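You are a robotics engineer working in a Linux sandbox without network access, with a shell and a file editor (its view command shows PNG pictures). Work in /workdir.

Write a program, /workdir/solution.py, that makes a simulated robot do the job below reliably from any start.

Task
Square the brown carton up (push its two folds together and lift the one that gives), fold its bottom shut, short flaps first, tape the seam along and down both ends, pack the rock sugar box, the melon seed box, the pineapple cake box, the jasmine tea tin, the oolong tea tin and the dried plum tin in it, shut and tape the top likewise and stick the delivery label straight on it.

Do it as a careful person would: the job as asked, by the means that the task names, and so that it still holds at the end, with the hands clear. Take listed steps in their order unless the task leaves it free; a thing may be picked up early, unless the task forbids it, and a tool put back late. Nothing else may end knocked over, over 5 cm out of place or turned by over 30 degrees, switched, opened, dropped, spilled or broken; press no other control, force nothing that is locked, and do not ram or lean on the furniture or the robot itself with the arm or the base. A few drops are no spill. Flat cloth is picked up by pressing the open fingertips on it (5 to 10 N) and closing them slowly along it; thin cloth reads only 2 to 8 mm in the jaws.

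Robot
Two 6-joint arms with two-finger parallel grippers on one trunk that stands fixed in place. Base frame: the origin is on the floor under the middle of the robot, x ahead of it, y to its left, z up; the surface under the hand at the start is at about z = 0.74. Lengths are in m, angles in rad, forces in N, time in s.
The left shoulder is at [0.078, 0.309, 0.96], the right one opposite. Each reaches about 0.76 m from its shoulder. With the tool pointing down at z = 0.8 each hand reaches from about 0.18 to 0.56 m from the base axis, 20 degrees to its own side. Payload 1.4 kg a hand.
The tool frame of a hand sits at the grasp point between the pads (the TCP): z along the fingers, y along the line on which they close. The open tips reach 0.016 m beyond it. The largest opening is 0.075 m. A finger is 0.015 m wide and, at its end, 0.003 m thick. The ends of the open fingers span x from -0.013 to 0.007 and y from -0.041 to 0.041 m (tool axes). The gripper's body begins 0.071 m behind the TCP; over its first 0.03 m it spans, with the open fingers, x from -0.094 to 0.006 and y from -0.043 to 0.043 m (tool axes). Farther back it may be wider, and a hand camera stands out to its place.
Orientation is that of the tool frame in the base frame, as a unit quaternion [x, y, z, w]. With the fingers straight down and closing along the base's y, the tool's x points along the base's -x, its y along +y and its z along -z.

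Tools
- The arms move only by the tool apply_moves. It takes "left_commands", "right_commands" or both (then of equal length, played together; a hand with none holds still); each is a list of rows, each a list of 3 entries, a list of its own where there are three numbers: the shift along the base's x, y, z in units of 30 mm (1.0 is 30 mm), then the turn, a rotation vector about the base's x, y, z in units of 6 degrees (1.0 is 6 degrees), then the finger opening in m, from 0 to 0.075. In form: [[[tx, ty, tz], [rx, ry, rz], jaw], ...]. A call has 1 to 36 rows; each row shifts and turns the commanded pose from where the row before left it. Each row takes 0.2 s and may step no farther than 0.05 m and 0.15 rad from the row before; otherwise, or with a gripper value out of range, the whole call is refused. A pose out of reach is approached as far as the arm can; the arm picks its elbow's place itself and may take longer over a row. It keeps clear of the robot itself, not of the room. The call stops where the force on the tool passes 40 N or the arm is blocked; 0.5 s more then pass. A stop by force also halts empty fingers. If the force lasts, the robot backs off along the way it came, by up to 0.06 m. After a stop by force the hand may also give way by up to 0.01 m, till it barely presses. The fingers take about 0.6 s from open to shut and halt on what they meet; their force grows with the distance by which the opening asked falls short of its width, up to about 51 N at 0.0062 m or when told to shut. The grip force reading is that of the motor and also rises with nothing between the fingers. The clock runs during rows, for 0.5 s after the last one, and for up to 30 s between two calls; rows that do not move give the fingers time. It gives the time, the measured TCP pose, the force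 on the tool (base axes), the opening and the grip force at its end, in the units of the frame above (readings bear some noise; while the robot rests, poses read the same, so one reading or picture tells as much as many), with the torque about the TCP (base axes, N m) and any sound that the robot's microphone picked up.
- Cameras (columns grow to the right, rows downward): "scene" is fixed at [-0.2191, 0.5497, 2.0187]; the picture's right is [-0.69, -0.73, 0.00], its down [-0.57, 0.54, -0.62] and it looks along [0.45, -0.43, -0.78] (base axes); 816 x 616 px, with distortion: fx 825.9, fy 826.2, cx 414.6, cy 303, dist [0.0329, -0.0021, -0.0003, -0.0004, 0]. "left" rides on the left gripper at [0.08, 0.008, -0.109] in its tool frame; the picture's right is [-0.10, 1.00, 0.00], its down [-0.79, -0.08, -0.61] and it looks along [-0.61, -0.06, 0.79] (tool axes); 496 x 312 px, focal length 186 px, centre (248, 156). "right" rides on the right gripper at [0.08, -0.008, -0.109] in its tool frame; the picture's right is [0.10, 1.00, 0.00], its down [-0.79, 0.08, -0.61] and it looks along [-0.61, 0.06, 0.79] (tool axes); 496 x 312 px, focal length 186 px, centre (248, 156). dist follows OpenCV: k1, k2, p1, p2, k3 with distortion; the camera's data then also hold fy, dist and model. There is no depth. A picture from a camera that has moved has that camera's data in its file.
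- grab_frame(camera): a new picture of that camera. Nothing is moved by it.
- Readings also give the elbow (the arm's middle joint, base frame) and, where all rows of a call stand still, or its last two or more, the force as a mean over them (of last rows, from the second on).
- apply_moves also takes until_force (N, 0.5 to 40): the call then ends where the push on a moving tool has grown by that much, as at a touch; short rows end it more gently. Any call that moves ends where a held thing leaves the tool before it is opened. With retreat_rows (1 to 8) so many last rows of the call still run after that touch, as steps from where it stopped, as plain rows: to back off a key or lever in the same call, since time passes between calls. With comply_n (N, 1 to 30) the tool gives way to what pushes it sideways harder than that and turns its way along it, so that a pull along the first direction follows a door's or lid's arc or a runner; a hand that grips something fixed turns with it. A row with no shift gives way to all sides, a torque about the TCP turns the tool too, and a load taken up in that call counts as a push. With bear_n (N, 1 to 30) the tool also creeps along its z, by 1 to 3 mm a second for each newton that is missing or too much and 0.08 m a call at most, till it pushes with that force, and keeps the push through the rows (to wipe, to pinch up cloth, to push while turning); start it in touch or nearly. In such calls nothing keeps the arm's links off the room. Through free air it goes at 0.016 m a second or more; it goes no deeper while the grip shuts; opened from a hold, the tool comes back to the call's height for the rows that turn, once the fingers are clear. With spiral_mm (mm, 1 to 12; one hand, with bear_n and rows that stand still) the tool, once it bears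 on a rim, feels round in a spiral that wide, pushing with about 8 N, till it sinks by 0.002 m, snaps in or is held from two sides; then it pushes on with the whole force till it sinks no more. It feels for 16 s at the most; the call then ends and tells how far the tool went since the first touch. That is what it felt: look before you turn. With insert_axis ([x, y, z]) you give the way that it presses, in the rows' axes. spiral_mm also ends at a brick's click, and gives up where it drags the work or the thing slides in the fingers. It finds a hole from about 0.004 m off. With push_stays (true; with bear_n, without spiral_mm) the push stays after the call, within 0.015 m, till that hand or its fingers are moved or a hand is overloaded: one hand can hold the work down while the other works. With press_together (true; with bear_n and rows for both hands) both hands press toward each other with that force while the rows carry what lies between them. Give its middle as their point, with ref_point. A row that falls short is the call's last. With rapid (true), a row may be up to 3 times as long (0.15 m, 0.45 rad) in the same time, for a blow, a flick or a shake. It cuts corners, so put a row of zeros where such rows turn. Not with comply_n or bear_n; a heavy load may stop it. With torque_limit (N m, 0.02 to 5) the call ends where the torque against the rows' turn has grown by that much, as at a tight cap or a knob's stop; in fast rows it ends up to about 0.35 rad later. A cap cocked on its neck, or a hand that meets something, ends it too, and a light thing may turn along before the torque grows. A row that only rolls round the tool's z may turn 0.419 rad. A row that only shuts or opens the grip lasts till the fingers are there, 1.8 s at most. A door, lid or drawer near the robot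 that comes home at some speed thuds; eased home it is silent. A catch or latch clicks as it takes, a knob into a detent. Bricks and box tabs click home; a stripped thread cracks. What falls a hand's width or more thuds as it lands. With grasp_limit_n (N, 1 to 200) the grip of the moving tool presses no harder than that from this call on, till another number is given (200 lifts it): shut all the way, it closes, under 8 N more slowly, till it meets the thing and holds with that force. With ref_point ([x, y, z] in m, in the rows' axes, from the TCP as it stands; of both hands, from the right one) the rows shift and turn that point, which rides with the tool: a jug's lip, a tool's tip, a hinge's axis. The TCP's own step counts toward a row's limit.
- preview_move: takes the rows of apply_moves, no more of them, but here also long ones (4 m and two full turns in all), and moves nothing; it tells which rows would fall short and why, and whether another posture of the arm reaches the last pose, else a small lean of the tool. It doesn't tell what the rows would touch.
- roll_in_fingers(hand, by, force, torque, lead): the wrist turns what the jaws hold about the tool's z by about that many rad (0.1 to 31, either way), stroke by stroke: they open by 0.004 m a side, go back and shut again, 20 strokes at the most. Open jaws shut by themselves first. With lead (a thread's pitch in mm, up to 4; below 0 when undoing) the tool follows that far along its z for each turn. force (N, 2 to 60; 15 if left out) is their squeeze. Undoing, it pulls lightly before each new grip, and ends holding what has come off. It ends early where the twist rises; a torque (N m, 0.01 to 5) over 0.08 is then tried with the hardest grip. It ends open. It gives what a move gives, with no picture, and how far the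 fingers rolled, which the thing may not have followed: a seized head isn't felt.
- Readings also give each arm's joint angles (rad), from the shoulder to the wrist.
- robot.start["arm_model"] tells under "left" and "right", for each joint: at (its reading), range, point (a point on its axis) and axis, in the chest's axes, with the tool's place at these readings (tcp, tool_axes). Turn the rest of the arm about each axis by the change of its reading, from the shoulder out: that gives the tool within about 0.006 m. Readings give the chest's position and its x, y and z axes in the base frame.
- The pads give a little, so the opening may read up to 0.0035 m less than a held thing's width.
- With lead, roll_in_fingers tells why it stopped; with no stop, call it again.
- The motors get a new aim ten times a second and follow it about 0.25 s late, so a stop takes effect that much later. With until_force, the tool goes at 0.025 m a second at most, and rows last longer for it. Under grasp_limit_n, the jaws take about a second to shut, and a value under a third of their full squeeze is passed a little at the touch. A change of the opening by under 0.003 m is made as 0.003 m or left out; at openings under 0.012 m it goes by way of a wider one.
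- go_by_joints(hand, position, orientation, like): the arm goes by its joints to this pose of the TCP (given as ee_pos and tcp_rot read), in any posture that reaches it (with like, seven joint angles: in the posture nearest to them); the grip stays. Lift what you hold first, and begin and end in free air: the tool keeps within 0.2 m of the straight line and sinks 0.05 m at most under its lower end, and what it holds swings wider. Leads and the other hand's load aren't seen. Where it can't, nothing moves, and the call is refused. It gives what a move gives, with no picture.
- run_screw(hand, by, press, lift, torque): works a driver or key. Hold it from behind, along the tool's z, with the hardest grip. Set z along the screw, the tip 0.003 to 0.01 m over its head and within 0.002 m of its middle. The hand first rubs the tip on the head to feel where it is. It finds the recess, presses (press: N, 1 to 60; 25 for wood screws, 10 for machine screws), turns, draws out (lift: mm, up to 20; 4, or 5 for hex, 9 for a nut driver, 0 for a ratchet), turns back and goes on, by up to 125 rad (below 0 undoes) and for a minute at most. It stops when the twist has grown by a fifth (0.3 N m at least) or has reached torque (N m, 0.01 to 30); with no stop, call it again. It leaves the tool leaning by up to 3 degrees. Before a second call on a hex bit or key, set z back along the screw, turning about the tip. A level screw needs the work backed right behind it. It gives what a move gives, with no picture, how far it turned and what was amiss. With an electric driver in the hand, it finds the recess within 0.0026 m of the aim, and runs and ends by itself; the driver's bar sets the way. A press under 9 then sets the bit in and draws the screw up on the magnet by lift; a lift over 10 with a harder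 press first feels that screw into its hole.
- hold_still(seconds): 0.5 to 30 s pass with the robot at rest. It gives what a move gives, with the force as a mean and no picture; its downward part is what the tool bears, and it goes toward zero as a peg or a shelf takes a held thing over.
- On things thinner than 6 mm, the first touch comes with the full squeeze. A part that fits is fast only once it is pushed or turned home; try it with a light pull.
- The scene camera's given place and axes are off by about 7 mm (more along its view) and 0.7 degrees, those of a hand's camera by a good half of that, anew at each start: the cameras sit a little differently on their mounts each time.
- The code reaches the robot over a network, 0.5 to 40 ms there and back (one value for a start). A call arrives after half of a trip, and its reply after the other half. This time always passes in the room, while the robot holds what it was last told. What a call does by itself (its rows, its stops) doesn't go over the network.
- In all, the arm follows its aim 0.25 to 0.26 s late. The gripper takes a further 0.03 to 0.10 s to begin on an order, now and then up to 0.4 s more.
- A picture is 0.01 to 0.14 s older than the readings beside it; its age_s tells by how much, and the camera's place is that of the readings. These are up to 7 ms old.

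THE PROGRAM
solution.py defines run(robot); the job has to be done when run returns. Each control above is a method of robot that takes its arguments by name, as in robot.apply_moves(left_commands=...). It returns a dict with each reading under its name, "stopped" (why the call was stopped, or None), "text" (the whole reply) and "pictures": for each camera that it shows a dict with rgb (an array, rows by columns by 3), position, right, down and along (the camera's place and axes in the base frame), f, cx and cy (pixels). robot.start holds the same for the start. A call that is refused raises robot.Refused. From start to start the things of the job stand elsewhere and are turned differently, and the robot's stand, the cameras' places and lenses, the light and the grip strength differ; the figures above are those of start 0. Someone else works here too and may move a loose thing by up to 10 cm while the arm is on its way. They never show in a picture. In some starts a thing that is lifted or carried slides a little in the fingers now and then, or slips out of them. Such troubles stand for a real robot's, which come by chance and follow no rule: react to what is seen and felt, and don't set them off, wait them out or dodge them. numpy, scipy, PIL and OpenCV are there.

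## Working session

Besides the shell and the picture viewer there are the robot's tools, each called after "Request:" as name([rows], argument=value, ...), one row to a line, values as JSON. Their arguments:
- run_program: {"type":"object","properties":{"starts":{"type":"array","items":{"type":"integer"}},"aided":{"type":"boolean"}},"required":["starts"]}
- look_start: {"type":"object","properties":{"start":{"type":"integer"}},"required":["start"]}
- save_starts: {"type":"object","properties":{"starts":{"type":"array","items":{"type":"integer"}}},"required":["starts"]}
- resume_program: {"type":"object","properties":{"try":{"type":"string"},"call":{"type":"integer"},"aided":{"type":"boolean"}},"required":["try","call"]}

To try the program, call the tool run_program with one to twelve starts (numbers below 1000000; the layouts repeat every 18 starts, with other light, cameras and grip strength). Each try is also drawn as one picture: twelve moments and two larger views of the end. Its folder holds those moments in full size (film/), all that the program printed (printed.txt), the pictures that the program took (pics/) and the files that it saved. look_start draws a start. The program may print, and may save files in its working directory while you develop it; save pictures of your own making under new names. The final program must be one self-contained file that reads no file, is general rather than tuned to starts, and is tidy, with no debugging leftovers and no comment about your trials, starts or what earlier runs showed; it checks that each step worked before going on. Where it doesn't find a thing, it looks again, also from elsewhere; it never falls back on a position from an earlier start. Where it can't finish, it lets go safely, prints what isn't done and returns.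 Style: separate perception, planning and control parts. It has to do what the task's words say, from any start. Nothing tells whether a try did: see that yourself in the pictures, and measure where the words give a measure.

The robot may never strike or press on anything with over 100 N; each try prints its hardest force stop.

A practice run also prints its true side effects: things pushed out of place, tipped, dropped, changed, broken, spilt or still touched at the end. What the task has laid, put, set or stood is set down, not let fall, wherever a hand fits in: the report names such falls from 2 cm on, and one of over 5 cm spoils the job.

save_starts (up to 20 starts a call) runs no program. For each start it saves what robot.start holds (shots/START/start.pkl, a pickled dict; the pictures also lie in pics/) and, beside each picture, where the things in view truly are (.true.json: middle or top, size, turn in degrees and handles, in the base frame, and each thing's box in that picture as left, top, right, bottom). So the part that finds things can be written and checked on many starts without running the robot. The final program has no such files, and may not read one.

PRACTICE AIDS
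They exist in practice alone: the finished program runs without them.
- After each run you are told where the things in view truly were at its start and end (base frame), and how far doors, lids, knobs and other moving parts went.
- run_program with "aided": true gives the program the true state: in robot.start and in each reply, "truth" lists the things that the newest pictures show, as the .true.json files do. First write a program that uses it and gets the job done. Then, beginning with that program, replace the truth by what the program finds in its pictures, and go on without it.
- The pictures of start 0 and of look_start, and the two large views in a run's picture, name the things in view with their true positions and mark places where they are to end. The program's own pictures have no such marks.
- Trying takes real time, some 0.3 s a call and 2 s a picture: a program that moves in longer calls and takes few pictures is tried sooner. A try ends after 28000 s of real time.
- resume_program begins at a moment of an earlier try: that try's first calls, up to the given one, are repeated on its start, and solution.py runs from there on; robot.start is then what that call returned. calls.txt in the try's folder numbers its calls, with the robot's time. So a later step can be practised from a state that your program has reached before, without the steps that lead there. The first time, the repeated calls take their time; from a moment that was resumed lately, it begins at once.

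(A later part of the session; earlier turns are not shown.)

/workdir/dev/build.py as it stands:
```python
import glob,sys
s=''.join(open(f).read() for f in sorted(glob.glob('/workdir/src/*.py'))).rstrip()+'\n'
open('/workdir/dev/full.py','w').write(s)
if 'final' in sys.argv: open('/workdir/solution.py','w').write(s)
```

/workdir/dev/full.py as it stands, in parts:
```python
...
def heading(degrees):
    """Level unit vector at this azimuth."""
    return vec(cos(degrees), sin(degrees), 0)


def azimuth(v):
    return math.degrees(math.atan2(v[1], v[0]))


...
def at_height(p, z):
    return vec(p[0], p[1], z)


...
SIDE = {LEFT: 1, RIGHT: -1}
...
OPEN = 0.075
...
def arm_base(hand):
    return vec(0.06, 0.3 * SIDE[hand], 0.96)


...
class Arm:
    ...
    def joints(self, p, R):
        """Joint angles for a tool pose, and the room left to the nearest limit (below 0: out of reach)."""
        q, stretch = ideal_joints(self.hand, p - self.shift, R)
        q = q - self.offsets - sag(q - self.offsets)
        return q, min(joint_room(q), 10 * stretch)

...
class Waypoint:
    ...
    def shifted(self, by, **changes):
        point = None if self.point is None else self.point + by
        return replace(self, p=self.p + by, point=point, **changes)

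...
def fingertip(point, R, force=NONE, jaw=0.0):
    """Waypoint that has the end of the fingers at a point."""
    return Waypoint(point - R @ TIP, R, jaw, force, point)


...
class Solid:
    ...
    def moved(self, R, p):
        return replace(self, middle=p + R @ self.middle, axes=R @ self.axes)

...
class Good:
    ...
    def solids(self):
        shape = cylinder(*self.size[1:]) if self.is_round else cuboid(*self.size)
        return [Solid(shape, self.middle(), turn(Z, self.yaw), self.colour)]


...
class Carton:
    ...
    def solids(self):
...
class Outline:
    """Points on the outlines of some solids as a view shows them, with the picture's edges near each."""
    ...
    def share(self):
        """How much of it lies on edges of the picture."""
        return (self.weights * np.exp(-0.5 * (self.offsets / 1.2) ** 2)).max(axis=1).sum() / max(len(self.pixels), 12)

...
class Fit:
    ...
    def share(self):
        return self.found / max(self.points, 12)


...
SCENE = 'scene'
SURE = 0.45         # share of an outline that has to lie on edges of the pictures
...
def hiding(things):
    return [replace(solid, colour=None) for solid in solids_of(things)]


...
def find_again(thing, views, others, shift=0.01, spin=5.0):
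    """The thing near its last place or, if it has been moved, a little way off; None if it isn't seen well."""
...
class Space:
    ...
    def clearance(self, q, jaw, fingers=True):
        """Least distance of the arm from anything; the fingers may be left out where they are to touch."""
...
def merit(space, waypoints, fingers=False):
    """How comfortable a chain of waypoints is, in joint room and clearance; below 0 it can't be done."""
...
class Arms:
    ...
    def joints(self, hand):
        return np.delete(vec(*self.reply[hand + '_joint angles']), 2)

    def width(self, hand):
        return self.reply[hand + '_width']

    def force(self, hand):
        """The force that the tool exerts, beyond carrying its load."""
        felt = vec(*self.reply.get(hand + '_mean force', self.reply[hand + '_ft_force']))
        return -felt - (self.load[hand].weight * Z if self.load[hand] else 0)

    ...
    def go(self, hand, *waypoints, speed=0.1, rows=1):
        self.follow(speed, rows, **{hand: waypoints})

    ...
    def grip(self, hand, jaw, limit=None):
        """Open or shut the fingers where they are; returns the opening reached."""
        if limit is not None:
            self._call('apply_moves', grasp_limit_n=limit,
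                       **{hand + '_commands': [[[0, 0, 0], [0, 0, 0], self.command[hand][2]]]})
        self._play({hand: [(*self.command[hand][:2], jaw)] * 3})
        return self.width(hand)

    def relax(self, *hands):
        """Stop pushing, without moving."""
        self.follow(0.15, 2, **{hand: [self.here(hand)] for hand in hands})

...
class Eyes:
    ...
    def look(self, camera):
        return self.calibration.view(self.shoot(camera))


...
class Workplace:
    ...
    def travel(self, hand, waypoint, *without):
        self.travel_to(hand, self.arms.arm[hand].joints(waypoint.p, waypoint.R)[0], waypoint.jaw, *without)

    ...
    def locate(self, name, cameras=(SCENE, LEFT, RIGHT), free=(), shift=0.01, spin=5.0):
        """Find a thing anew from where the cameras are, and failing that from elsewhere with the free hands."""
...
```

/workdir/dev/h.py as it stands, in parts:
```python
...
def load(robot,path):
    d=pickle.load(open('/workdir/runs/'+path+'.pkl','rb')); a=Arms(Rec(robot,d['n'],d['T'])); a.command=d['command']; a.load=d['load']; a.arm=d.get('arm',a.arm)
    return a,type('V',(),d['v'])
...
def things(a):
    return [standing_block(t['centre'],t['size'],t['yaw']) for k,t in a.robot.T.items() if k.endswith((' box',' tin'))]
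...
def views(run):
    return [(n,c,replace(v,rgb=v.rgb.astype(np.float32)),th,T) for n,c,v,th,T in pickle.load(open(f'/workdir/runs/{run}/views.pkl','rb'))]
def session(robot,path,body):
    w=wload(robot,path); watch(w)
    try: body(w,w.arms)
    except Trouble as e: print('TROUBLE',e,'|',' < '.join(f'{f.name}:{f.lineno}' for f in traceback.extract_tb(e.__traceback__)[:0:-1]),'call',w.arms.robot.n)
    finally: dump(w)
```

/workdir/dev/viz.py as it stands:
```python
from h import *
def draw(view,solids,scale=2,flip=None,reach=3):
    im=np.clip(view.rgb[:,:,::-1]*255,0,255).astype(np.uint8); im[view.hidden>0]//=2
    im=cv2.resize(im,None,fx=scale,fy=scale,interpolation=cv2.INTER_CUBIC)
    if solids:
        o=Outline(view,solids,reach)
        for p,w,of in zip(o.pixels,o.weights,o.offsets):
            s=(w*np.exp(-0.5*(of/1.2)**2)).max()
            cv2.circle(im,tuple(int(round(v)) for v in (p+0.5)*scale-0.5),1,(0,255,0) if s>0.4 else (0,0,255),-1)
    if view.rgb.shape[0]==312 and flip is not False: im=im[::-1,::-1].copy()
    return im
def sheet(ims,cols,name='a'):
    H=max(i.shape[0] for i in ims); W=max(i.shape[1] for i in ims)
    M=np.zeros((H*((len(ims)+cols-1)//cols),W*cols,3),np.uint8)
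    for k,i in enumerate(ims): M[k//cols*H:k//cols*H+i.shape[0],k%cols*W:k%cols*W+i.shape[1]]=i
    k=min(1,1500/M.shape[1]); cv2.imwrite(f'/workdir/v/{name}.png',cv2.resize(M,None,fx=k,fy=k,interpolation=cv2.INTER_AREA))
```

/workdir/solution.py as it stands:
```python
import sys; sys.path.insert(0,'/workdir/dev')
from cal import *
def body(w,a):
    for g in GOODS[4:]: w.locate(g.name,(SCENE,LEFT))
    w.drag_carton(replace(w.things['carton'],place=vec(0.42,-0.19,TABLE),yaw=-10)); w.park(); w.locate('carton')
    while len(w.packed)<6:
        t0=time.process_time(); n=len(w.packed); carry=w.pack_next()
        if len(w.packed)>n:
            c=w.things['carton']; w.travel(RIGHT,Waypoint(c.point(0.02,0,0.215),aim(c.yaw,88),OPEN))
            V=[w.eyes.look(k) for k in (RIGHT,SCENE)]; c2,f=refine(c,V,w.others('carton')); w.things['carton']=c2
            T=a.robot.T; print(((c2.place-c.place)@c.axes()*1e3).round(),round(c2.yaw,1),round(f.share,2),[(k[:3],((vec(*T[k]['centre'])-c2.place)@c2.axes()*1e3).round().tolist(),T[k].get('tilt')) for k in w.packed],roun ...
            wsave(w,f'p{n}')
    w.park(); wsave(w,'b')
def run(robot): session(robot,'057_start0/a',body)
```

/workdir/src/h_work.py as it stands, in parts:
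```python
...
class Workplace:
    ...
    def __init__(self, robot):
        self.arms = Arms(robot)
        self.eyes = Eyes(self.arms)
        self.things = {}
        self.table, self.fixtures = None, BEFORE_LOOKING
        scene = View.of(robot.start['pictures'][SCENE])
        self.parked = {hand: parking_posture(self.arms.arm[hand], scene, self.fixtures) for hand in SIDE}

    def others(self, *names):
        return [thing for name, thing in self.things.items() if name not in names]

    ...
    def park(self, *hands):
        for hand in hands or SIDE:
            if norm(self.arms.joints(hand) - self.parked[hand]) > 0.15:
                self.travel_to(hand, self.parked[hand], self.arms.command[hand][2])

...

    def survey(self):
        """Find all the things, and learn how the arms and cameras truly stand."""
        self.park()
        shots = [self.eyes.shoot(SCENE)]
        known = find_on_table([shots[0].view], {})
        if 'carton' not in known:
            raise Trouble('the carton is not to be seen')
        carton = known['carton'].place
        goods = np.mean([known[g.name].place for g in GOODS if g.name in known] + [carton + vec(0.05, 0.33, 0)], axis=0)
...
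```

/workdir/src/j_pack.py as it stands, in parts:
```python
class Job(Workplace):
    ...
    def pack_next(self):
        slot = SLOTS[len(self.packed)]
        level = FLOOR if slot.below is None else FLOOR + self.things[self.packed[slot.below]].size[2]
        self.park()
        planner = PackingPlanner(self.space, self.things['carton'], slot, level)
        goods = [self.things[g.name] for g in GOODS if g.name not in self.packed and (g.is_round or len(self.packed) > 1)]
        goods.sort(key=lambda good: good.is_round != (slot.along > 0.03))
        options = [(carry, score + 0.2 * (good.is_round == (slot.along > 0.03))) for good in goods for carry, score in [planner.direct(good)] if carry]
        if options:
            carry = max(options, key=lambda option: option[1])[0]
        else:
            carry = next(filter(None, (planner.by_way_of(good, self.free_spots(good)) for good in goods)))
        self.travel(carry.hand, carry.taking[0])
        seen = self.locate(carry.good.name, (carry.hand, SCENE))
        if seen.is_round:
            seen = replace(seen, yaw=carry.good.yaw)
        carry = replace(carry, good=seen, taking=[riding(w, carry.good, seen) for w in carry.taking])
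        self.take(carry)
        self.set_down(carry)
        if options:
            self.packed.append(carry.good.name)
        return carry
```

Request:
resume_program(try="057_start0", call=376, aided=true)

```text
start 0: the program ran to its end; ended at 765 s after 88 calls; force stops 0; side effects: none; picture: runs/061_start0/film.png
truly, at the start (base frame, m): brown carton middle [0.411, -0.158, 0.742], turned -86.0 degrees; rock sugar box middle [0.603, 0.145, 0.758], turned 8.0 degrees; brown carton inside top [0.366, -0.162, 0.818], turned -86.0 degrees; melon seed box middle [0.45, 0.15, 0.759], turned 157.0 degrees; pineapple cake box middle [0.66, -0.007, 0.755], turned -118.0 degrees; jasmine tea tin middle [0.34, 0.171, 0.76], turned -101.0 degrees; oolong tea tin middle [0.47, 0.046, 0.76], turned 104.0 degrees; dried plum tin middle [0.544, 0.015, 0.757], turned -81.0 degrees; delivery label middle [0.629, -0.14, 0.815], turned -90.0 degrees; brown carton front bottom flap middle [0.322, -0.165, 0.742], turned to 0.0 degrees (shut 90.0, open 0.0); brown carton left bottom flap middle [0.324, -0.13, 0.748], turned to 0.0 degrees (shut 90.0, open 0.0); brown carton back bottom flap middle [0.333, -0.314, 0.751], turned to 0.0 degrees (shut 90.0, open 0.0); brown carton left wall middle [0.408, -0.123, 0.748], turned to 2.0 degrees (shut 90.0, open 0.0); brown carton back wall middle [0.422, -0.308, 0.751], turned to 178.0 degrees (shut 90.0, open 0.0); brown carton front top flap middle [0.5, -0.152, 0.742], turned to 0.0 degrees (shut 90.0, open 0.0); brown carton left top flap middle [0.493, -0.117, 0.748], turned to 0.0 degrees (shut 90.0, open 0.0)
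truly, at the end (base frame, m): brown carton middle [0.431, -0.111, 0.792], turned -11.0 degrees; rock sugar box middle [0.377, -0.005, 0.758], turned 60.0 degrees; melon seed box middle [0.449, 0.151, 0.759], turned 155.0 degrees; pineapple cake box middle [0.73, -0.011, 0.755], turned -111.0 degrees; oolong tea tin middle [0.482, 0.103, 0.76], turned 111.0 degrees; dried plum tin middle [0.482, -0.233, 0.764], turned -103.0 degrees; delivery label middle [0.629, -0.14, 0.815], turned -90.0 degrees; brown carton front top flap middle [0.431, -0.111, 0.881], turned to -0.9 degrees (shut 90.0, open 0.0); brown carton front bottom flap middle [0.424, -0.149, 0.742], turned to 90.1 degrees (shut 90.0, open 0.0); brown carton left wall middle [0.308, -0.166, 0.793], turned to 89.3 degrees (shut 90.0, open 0.0); brown carton left top flap middle [0.308, -0.166, 0.877], turned to 0.1 degrees (shut 90.0, open 0.0); brown carton left bottom flap middle [0.345, -0.173, 0.747], turned to 91.3 degrees (shut 90.0, open 0.0); brown carton right bottom flap middle [0.49, -0.201, 0.746], turned to 89.7 degrees (shut 90.0, open 0.0); brown carton back bottom flap middle [0.411, -0.225, 0.742], turned to 89.9 degrees (shut 90.0, open 0.0); brown carton right wall middle [0.527, -0.208, 0.792], turned to 89.3 degrees (shut 90.0, open 0.0); brown carton right top flap middle [0.527, -0.208, 0.877], turned to -0.0 degrees (shut 90.0, open 0.0)
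truly, parts that move: brown carton front bottom flap turns from 90 (shut) to 0 (open) degrees: 0 at the start, 0 to 90.1 on the way, 90.1 at the end; brown carton left bottom flap turns from 90 (shut) to 0 (open) degrees: 0 at the start, 0 to 91.3 on the way, 91.3 at the end; brown carton back bottom flap turns from 90 (shut) to 0 (open) degrees: 0 at the start, 0 to 89.9 on the way, 89.9 at the end; brown carton left wall turns from 90 (shut) to 0 (open) degrees: 2 at the start, 2 to 89.3 on the way, 89.3 at the end; brown carton back wall turns from 90 (shut) to 0 (open) degrees: 178 at the start, 90.7 to 178 on the way, 90.7 at the end; brown carton front top flap turns from 90 (shut) to 0 (open) degrees: 0 at the start, -0.9 to 0 on the way, -0.9 at the end; brown carton left top flap turns from 90 (shut) to 0 (open) degrees: 0 at the start, 0 to 0.1 on the way, 0.1 at the end; brown carton back top flap turns from 90 (shut) to 0 (open) degrees: -0.9 at the start, -0.9 to 0.1 on the way, 0.1 at the end
   took jasmine tea tin right 0.0509 0.0509
   miss [ 1. -2.  0.]
[ 2. -1.  0.] -10.7 0.57 [('jas', [74.0, 35.0, 27.0], 0)] 1
CHECKPOINT p0 call 412
   took dried plum tin right 0.0487 0.0487
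   miss [ 1. -0.  0.]
[0. 1. 0.] -10.8 0.59 [('jas', [75.0, 36.0, 27.0], 0), ('dri', [76.0, -33.0, 24.0], 0)] 0
CHECKPOINT p1 call 439
   took rock sugar box left 0.0479 0.0479
   miss [1. 1. 3.]
TROUBLE stopped in row 4 (right hand): the held thing left the tool | _play:1433 < follow:1461 < go:1464 < take:1656 < pack_next:1694 < body:7 call 464
```

```bash
cd /workdir; sed -n 1650,1658p dev/full.py; tail -32 runs/061_start0/calls.txt | cut -c1-150; cat > dev/t9.py <<'E'
from cal import *
V=views('061_start0'); ims=[]
for n,c,v,th,T in V:
    if n>410 and c==SCENE: ims.append(draw(replace(v,rgb=v.rgb**0.7),[],1)[200:520,130:560]); print(n,T['pineapple cake box']['centre'],end='')
n,c,v,th,T=V[-2]; ims.append(draw(v,[],1)[:,33:463])
sheet(ims,4)
E
cd dev; python3 t9.py
```

```text
        arms.go(hand, grasp.shifted(0.02 * Z))
        arms.go(hand, grasp, speed=0.05)
        arms.settle(hand, grasp)
        width = arms.grip(hand, 0, 12)
        arms.load[hand] = held(good, grasp)
        del self.things[good.name]
        arms.go(hand, replace(above, jaw=0))
        print('   took', good.name, hand, width, arms.width(hand))

433 711.1 s apply_moves
434 712.8 s apply_moves
435 714.1 s apply_moves
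436 718.8 s apply_moves
437 720.7 s apply_moves
438 720.8 s grab_frame
439 720.8 s grab_frame
440 723.4 s apply_moves
441 729.0 s apply_moves
442 729.0 s grab_frame
443 729.0 s grab_frame
444 730.6 s apply_moves
445 731.7 s apply_moves
446 732.4 s apply_moves
447 733.1 s apply_moves
448 735.6 s apply_moves
449 736.9 s apply_moves
450 739.6 s apply_moves
451 740.3 s apply_moves
452 741.0 s apply_moves
453 743.1 s apply_moves
454 744.5 s apply_moves
455 746.0 s apply_moves
456 750.9 s apply_moves
457 757.5 s apply_moves
458 757.5 s grab_frame
459 757.6 s grab_frame
460 758.7 s apply_moves
461 759.8 s apply_moves
462 760.5 s apply_moves
463 763.2 s apply_moves
464 765.3 s apply_moves
412 [0.66, -0.007, 0.755]416 [0.66, -0.007, 0.755]439 [0.73, -0.011, 0.755]443 [0.73, -0.011, 0.755]459 [0.73, -0.011, 0.755]
```

View /workdir/v/a.png

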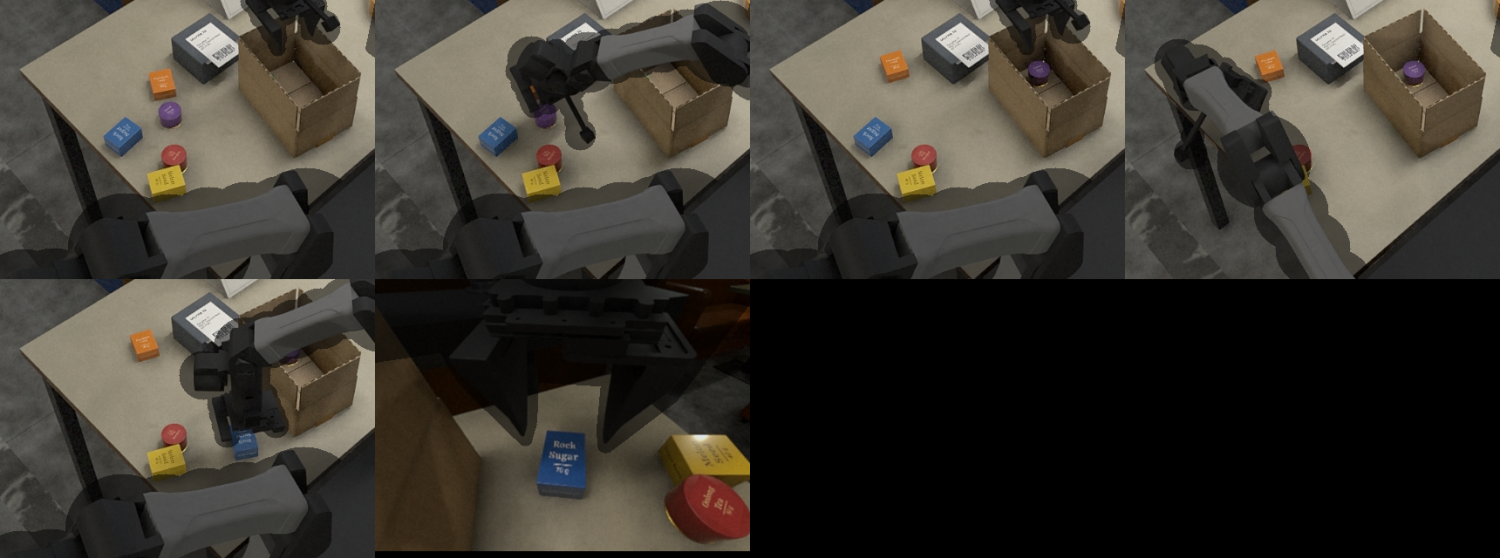

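```bash
cd /workdir; python3 - <<'E'
p='src/h_work.py'; s=open(p).read()
s=s.replace('''    def survey(self):''','''    def refresh(self):
        """Notice, in a picture of the whole table, which things have been moved."""
        view = self.eyes.look(SCENE)
        for name, thing in list(self.things.items()):
            outline = Outline(view, thing.solids() + hiding(self.others(name)), 3)
            if name not in self.packed and len(outline.pixels) > 10 and outline.share() < SURE:
                self.things[name] = find_again(thing, [view], self.others(name)) or thing

    def back_off(self, hand):
        """Let go, and draw the hand back from whatever it is at."""
        arms = self.arms
        arms.load[hand] = None
        arms.relax(hand)
        if arms.command[hand][2] == 0 and arms.width(hand) > 0.001:
            arms.grip(hand, min(OPEN, arms.width(hand) + 0.008))
        space, here = self.space(hand), arms.here(hand)
        if space.clearance(arms.joints(hand), here.jaw) < 0.02:
            ways = [[here.shifted(t * way) for t in (0.3, 0.6, 1)] for up in (0.07, 0.12, 0.2, 0.03)
                    for way in (up * Z, up * Z - 0.04 * here.R[:, 2], -up * here.R[:, 2])]
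            arms.go(hand, *max(ways, key=lambda way: sum(min(0.3, merit(space, [w], True)) for w in way)), speed=0.06)

    def attempt(self, step, *arguments, tries=4):
        """Do a step; after trouble, draw back, look again and go on from what is seen."""
        for left in reversed(range(tries)):
            try:
                return step(*arguments)
            except Trouble as trouble:
                if not left:
                    raise
                print(f'Trying again: {trouble}.')
                for hand in SIDE:
                    self.back_off(hand)
                self.park()
                self.refresh()

    def survey(self):''').replace("        self.things = {}\n","        self.things, self.packed = {}, []\n")
open(p,'w').write(s)
p='src/j_pack.py'; s=open(p).read()
s=s.replace("""        del self.things[good.name]
        arms.go(hand, replace(above, jaw=0))
""","""        arms.go(hand, replace(above, jaw=0))
        del self.things[good.name]
""").replace("""        self.park()
        planner""","""        self.park()
        self.refresh()
        planner""")
open(p,'w').write(s)
E
python3 dev/build.py; sed -i "s/carry=w.pack_next()/carry=w.attempt(w.pack_next)/; s#'057_start0/a'#'061_start0/p1'#; /GOODS\[4:\]/d; /drag_carton/d" solution.py
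```

```text
(no output)
```

Request:
resume_program(try="061_start0", call=439, aided=true)

```text
start 0: the program crashed; ended at 891 s after 111 calls; force stops 0; side effects: none; picture: runs/062_start0/film.png
truly, at the start (base frame, m): brown carton middle [0.411, -0.158, 0.742], turned -86.0 degrees; rock sugar box middle [0.603, 0.145, 0.758], turned 8.0 degrees; brown carton inside top [0.366, -0.162, 0.818], turned -86.0 degrees; melon seed box middle [0.45, 0.15, 0.759], turned 157.0 degrees; pineapple cake box middle [0.66, -0.007, 0.755], turned -118.0 degrees; jasmine tea tin middle [0.34, 0.171, 0.76], turned -101.0 degrees; oolong tea tin middle [0.47, 0.046, 0.76], turned 104.0 degrees; dried plum tin middle [0.544, 0.015, 0.757], turned -81.0 degrees; delivery label middle [0.629, -0.14, 0.815], turned -90.0 degrees; brown carton front bottom flap middle [0.322, -0.165, 0.742], turned to 0.0 degrees (shut 90.0, open 0.0); brown carton left bottom flap middle [0.324, -0.13, 0.748], turned to 0.0 degrees (shut 90.0, open 0.0); brown carton back bottom flap middle [0.333, -0.314, 0.751], turned to 0.0 degrees (shut 90.0, open 0.0); brown carton left wall middle [0.408, -0.123, 0.748], turned to 2.0 degrees (shut 90.0, open 0.0); brown carton back wall middle [0.422, -0.308, 0.751], turned to 178.0 degrees (shut 90.0, open 0.0); brown carton front top flap middle [0.5, -0.152, 0.742], turned to 0.0 degrees (shut 90.0, open 0.0); brown carton left top flap middle [0.493, -0.117, 0.748], turned to 0.0 degrees (shut 90.0, open 0.0)
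truly, at the end (base frame, m): brown carton middle [0.43, -0.111, 0.792], turned -11.0 degrees; rock sugar box middle [0.43, -0.158, 0.763], turned -101.0 degrees; melon seed box middle [0.418, -0.224, 0.765], turned 78.0 degrees; pineapple cake box middle [0.73, -0.011, 0.755], turned -111.0 degrees; oolong tea tin middle [0.491, -0.169, 0.807], turned 100.0 degrees; dried plum tin middle [0.574, 0.033, 0.757], turned -89.0 degrees; delivery label middle [0.629, -0.14, 0.815], turned -90.0 degrees; brown carton back top flap middle [0.403, -0.262, 0.881], turned to 0.1 degrees (shut 90.0, open 0.0); brown carton left top flap middle [0.306, -0.166, 0.877], turned to -1.5 degrees (shut 90.0, open 0.0); brown carton back wall middle [0.403, -0.263, 0.793], turned to 90.7 degrees (shut 90.0, open 0.0); brown carton right top flap middle [0.527, -0.208, 0.877], turned to -0.0 degrees (shut 90.0, open 0.0); brown carton left wall middle [0.307, -0.166, 0.792], turned to 89.3 degrees (shut 90.0, open 0.0); red tape gun middle [0.432, -0.592, 0.769], turned 15.0 degrees; brown carton front top flap middle [0.43, -0.111, 0.881], turned to -0.9 degrees (shut 90.0, open 0.0)
truly, parts that move: brown carton front bottom flap turns from 90 (shut) to 0 (open) degrees: 0 at the start, 0 to 90.1 on the way, 90 at the end; brown carton left bottom flap turns from 90 (shut) to 0 (open) degrees: 0 at the start, 0 to 91.3 on the way, 91.2 at the end; brown carton back bottom flap turns from 90 (shut) to 0 (open) degrees: 0 at the start, 0 to 89.9 on the way, 89.9 at the end; brown carton left wall turns from 90 (shut) to 0 (open) degrees: 2 at the start, 2 to 89.3 on the way, 89.3 at the end; brown carton back wall turns from 90 (shut) to 0 (open) degrees: 178 at the start, 90.7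 to 178 on the way, 90.7 at the end; brown carton front top flap turns from 90 (shut) to 0 (open) degrees: 0 at the start, -0.9 to 0 on the way, -0.9 at the end; brown carton left top flap turns from 90 (shut) to 0 (open) degrees: 0 at the start, -1.5 to 0.1 on the way, -1.5 at the end; brown carton back top flap turns from 90 (shut) to 0 (open) degrees: -0.9 at the start, -0.9 to 0.1 on the way, 0.1 at the end
   took rock sugar box left 0.0479 0.0479
   miss [1. 1. 2.]
   took rock sugar box right 0.0479 0.0479
   miss [ 1. -5. -2.]
[-1. -1.  0.] -10.8 0.59 [('jas', [76.0, 40.0, 27.0], 0), ('dri', [117.0, 247.0, 17.0], 0), ('roc', [11.0, 32.0, 23.0], 3)] 1
CHECKPOINT p2 call 482
   took melon seed box left 0.0674 0.0674
   miss [ 2. -2.  7.]
   took melon seed box right 0.0495 0.0495
   miss [ 1. -1.  0.]
[-0.  0.  0.] -11.0 0.58 [('jas', [76.0, 41.0, 27.0], 0), ('dri', [116.0, 247.0, 17.0], 0), ('roc', [11.0, 32.0, 23.0], 3), ('mel', [12.0, -35.0, 25.0], 3)] 1
CHECKPOINT p3 call 523
   took oolong tea tin right 0.051 0.051
   miss [ 1. -4. -2.]
[-0. -0.  0.] -10.9 0.59 [('jas', [76.0, 40.0, 27.0], 0), ('dri', [117.0, 247.0, 17.0], 0), ('roc', [12.0, 32.0, 23.0], 3), ('mel', [13.0, -35.0, 25.0], 3), ('ool', [74.0, 33.0, 67.0], 0)] 1
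CHECKPOINT p4 call 548
Traceback (most recent call last):
  File "solution.py", line 12, in run
    def run(robot): session(robot,'061_start0/p1',body)
                    ~~~~~~~^^^^^^^^^^^^^^^^^^^^^^^^^^^^
  File "/workdir/dev/h.py", line 73, in session
    try: body(w,w.arms)
         ~~~~^^^^^^^^^^
  File "solution.py", line 5, in body
    t0=time.process_time(); n=len(w.packed); carry=w.attempt(w.pack_next)
                                                   ~~~~~~~~~^^^^^^^^^^^^^
  File "/workdir/dev/full.py", line 1625, in attempt
    return step(*arguments)
  File "/workdir/dev/full.py", line 1724, in pack_next
    carry = next(filter(None, (planner.by_way_of(good, self.free_spots(good)) for good in goods)))
StopIteration
```

```bash
cd /workdir
cat > solution.py <<'E'
import sys; sys.path.insert(0,'/workdir/dev')
from cal import *
def body(w,a):
    w.park(); w.refresh(); name='pineapple cake box'; h=LEFT
    for roll,pitch,F in ((90,20,3),(90,26,6),(30,30,3)):
        g=w.locate(name,(SCENE,)); az=azimuth(g.place-arm_base(h)); d=heading(az)
        def way(R):
            top=g.place+(g.size[2]+0.003)*Z-0.008*d
            return [fingertip(top+0.04*Z,R),fingertip(top,R),fingertip(top,R,-F*Z),fingertip(top-0.03*d,R,-F*(Z+0.5*d)),fingertip(top-0.03*d+0.04*Z,R)]
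        W=max((way(aim(az,pitch,s*roll)) for s in (1,-1)),key=lambda W:merit(w.space(h,name),W)); print(merit(w.space(h,name),W),why(w.space(h,name),W[1]))
        w.travel(h,W[0]); a.go(h,*W[:3],speed=0.05,rows=3); print(a.force(h),a.tip(h)-W[1].point); a.go(h,W[3],speed=0.03); print(a.force(h),a.tip(h)-W[3].point); a.go(h,W[4]); w.park()
        w.eyes.look(SCENE); print(roll,pitch,(vec(*a.robot.T[name]['centre'])-g.place)@d,a.robot.T[name]['centre'])
        w.things[name]=replace(g,place=at_height(a.robot.T[name]['centre'],TABLE),yaw=a.robot.T[name]['yaw'])
def run(robot): session(robot,'061_start0/p1',body)
E
```

```text
(no output)
```

Request:
resume_program(try="061_start0", call=439, aided=true)

```text
start 0: the program ran to its end; ended at 787 s after 23 calls; force stops 0; side effects: none; picture: runs/063_start0/film.png
truly, at the start (base frame, m): brown carton middle [0.411, -0.158, 0.742], turned -86.0 degrees; rock sugar box middle [0.603, 0.145, 0.758], turned 8.0 degrees; brown carton inside top [0.366, -0.162, 0.818], turned -86.0 degrees; melon seed box middle [0.45, 0.15, 0.759], turned 157.0 degrees; pineapple cake box middle [0.66, -0.007, 0.755], turned -118.0 degrees; jasmine tea tin middle [0.34, 0.171, 0.76], turned -101.0 degrees; oolong tea tin middle [0.47, 0.046, 0.76], turned 104.0 degrees; dried plum tin middle [0.544, 0.015, 0.757], turned -81.0 degrees; delivery label middle [0.629, -0.14, 0.815], turned -90.0 degrees; brown carton front bottom flap middle [0.322, -0.165, 0.742], turned to 0.0 degrees (shut 90.0, open 0.0); brown carton left bottom flap middle [0.324, -0.13, 0.748], turned to 0.0 degrees (shut 90.0, open 0.0); brown carton back bottom flap middle [0.333, -0.314, 0.751], turned to 0.0 degrees (shut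 90.0, open 0.0); brown carton left wall middle [0.408, -0.123, 0.748], turned to 2.0 degrees (shut 90.0, open 0.0); brown carton back wall middle [0.422, -0.308, 0.751], turned to 178.0 degrees (shut 90.0, open 0.0); brown carton front top flap middle [0.5, -0.152, 0.742], turned to 0.0 degrees (shut 90.0, open 0.0); brown carton left top flap middle [0.493, -0.117, 0.748], turned to 0.0 degrees (shut 90.0, open 0.0)
truly, at the end (base frame, m): brown carton middle [0.431, -0.111, 0.792], turned -11.0 degrees; rock sugar box middle [0.603, 0.145, 0.758], turned 8.0 degrees; melon seed box middle [0.449, 0.151, 0.759], turned 155.0 degrees; pineapple cake box middle [0.69, 0.006, 0.771], turned -116.0 degrees; oolong tea tin middle [0.482, 0.103, 0.76], turned 111.0 degrees; dried plum tin middle [0.547, 0.049, 0.757], turned -91.0 degrees; delivery label middle [0.629, -0.14, 0.815], turned -90.0 degrees; brown carton back top flap middle [0.404, -0.262, 0.881], turned to 0.1 degrees (shut 90.0, open 0.0); brown carton left top flap middle [0.308, -0.166, 0.877], turned to 0.1 degrees (shut 90.0, open 0.0); brown carton back wall middle [0.404, -0.263, 0.793], turned to 90.7 degrees (shut 90.0, open 0.0); brown carton right top flap middle [0.527, -0.208, 0.877], turned to -0.0 degrees (shut 90.0, open 0.0); brown carton left wall middle [0.308, -0.166, 0.793], turned to 89.3 degrees (shut 90.0, open 0.0); red tape gun middle [0.432, -0.592, 0.769], turned 15.0 degrees; brown carton front top flap middle [0.431, -0.111, 0.881], turned to -0.9 degrees (shut 90.0, open 0.0)
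truly, parts that move: brown carton front bottom flap turns from 90 (shut) to 0 (open) degrees: 0 at the start, 0 to 90.1 on the way, 90.1 at the end; brown carton left bottom flap turns from 90 (shut) to 0 (open) degrees: 0 at the start, 0 to 0 on the way, 0 at the end; brown carton back bottom flap turns from 90 (shut) to 0 (open) degrees: 0 at the start, 0 to 0 on the way, 0 at the end; brown carton left wall turns from 90 (shut) to 0 (open) degrees: 2 at the start, 2 to 89.3 on the way, 89.3 at the end; brown carton back wall turns from 90 (shut) to 0 (open) degrees: 178 at the start, 90.7 to 178 on the way, 90.7 at the end; brown carton front top flap turns from 90 (shut) to 0 (open) degrees: 0 at the start, -0.9 to 0 on the way, -0.9 at the end; brown carton left top flap turns from 90 (shut) to 0 (open) degrees: 0 at the start, 0 to 0.1 on the way, 0.1 at the end; brown carton back top flap turns from 90 (shut) to 0 (open) degrees: 0.1 at the start, 0.1 to 0.1 on the way, 0.1 at the end
0.7592153157642902 room 0.40 q [ 30.  80.  58. -29.  94. -92.] clr 0.015 block [ 0.655 -0.141  0.777] 0.015 ball -24 table 0.026
[ 2.8 -1.4 -4.3] [-0.002  0.    -0.008]
[-0.3 -0.5 -3.9] [-0.007  0.003 -0.021]
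90 20 -0.002354705160319993 [0.725, -0.009, 0.755]
0.8057112756980102 room 0.39 q [ 30.  77.  58. -20.  94. -91.] clr 0.016 block [ 0.655 -0.141  0.777] 0.016 ball -24 table 0.030
[ 2.5 -1.7 -6.1] [-0.004  0.002 -0.01 ]
[ 2.1  1.7 -7. ] [-0.003  0.003 -0.01 ]
90 26 -0.035418676774926425 [0.69, 0.007, 0.771]
0.6595262028103122 room 0.44 q [ 24.  70.  61. -12.  88.  26.] clr 0.013 block [0.599 0.144 0.758] 0.047 ball -14 table 0.013
[-0.2 -0.5 -4.9] [ 0.011 -0.006  0.03 ]
[-1.3  0.8 -5.4] [ 0.014 -0.007  0.03 ]
30 30 -0.01018776169658977 [0.69, 0.006, 0.771]
```

```bash
cd /workdir; ls src dev; wc -l src/*
```

```text
dev:
__pycache__
build.py
cal.py
cal2.py
cal3.py
full.py
h.py
k0.py
k1.py
lay.py
layouts.py
lib.py
mont.py
t1.py
t2.py
t3.py
t4.py
t5.py
t6.py
t7.py
t8.py
t9.py
viz.py

src:
a_geometry.py
b_arm.py
c_things.py
d_vision.py
d_wfind.py
e_travel.py
f1_carton.py
f5_goods.py
g_control.py
h_work.py
j_pack.py
  115 src/a_geometry.py
  180 src/b_arm.py
  216 src/c_things.py
  288 src/d_vision.py
  236 src/d_wfind.py
  164 src/e_travel.py
   26 src/f1_carton.py
  120 src/f5_goods.py
  195 src/g_control.py
  126 src/h_work.py
   70 src/j_pack.py
 1736 total
```

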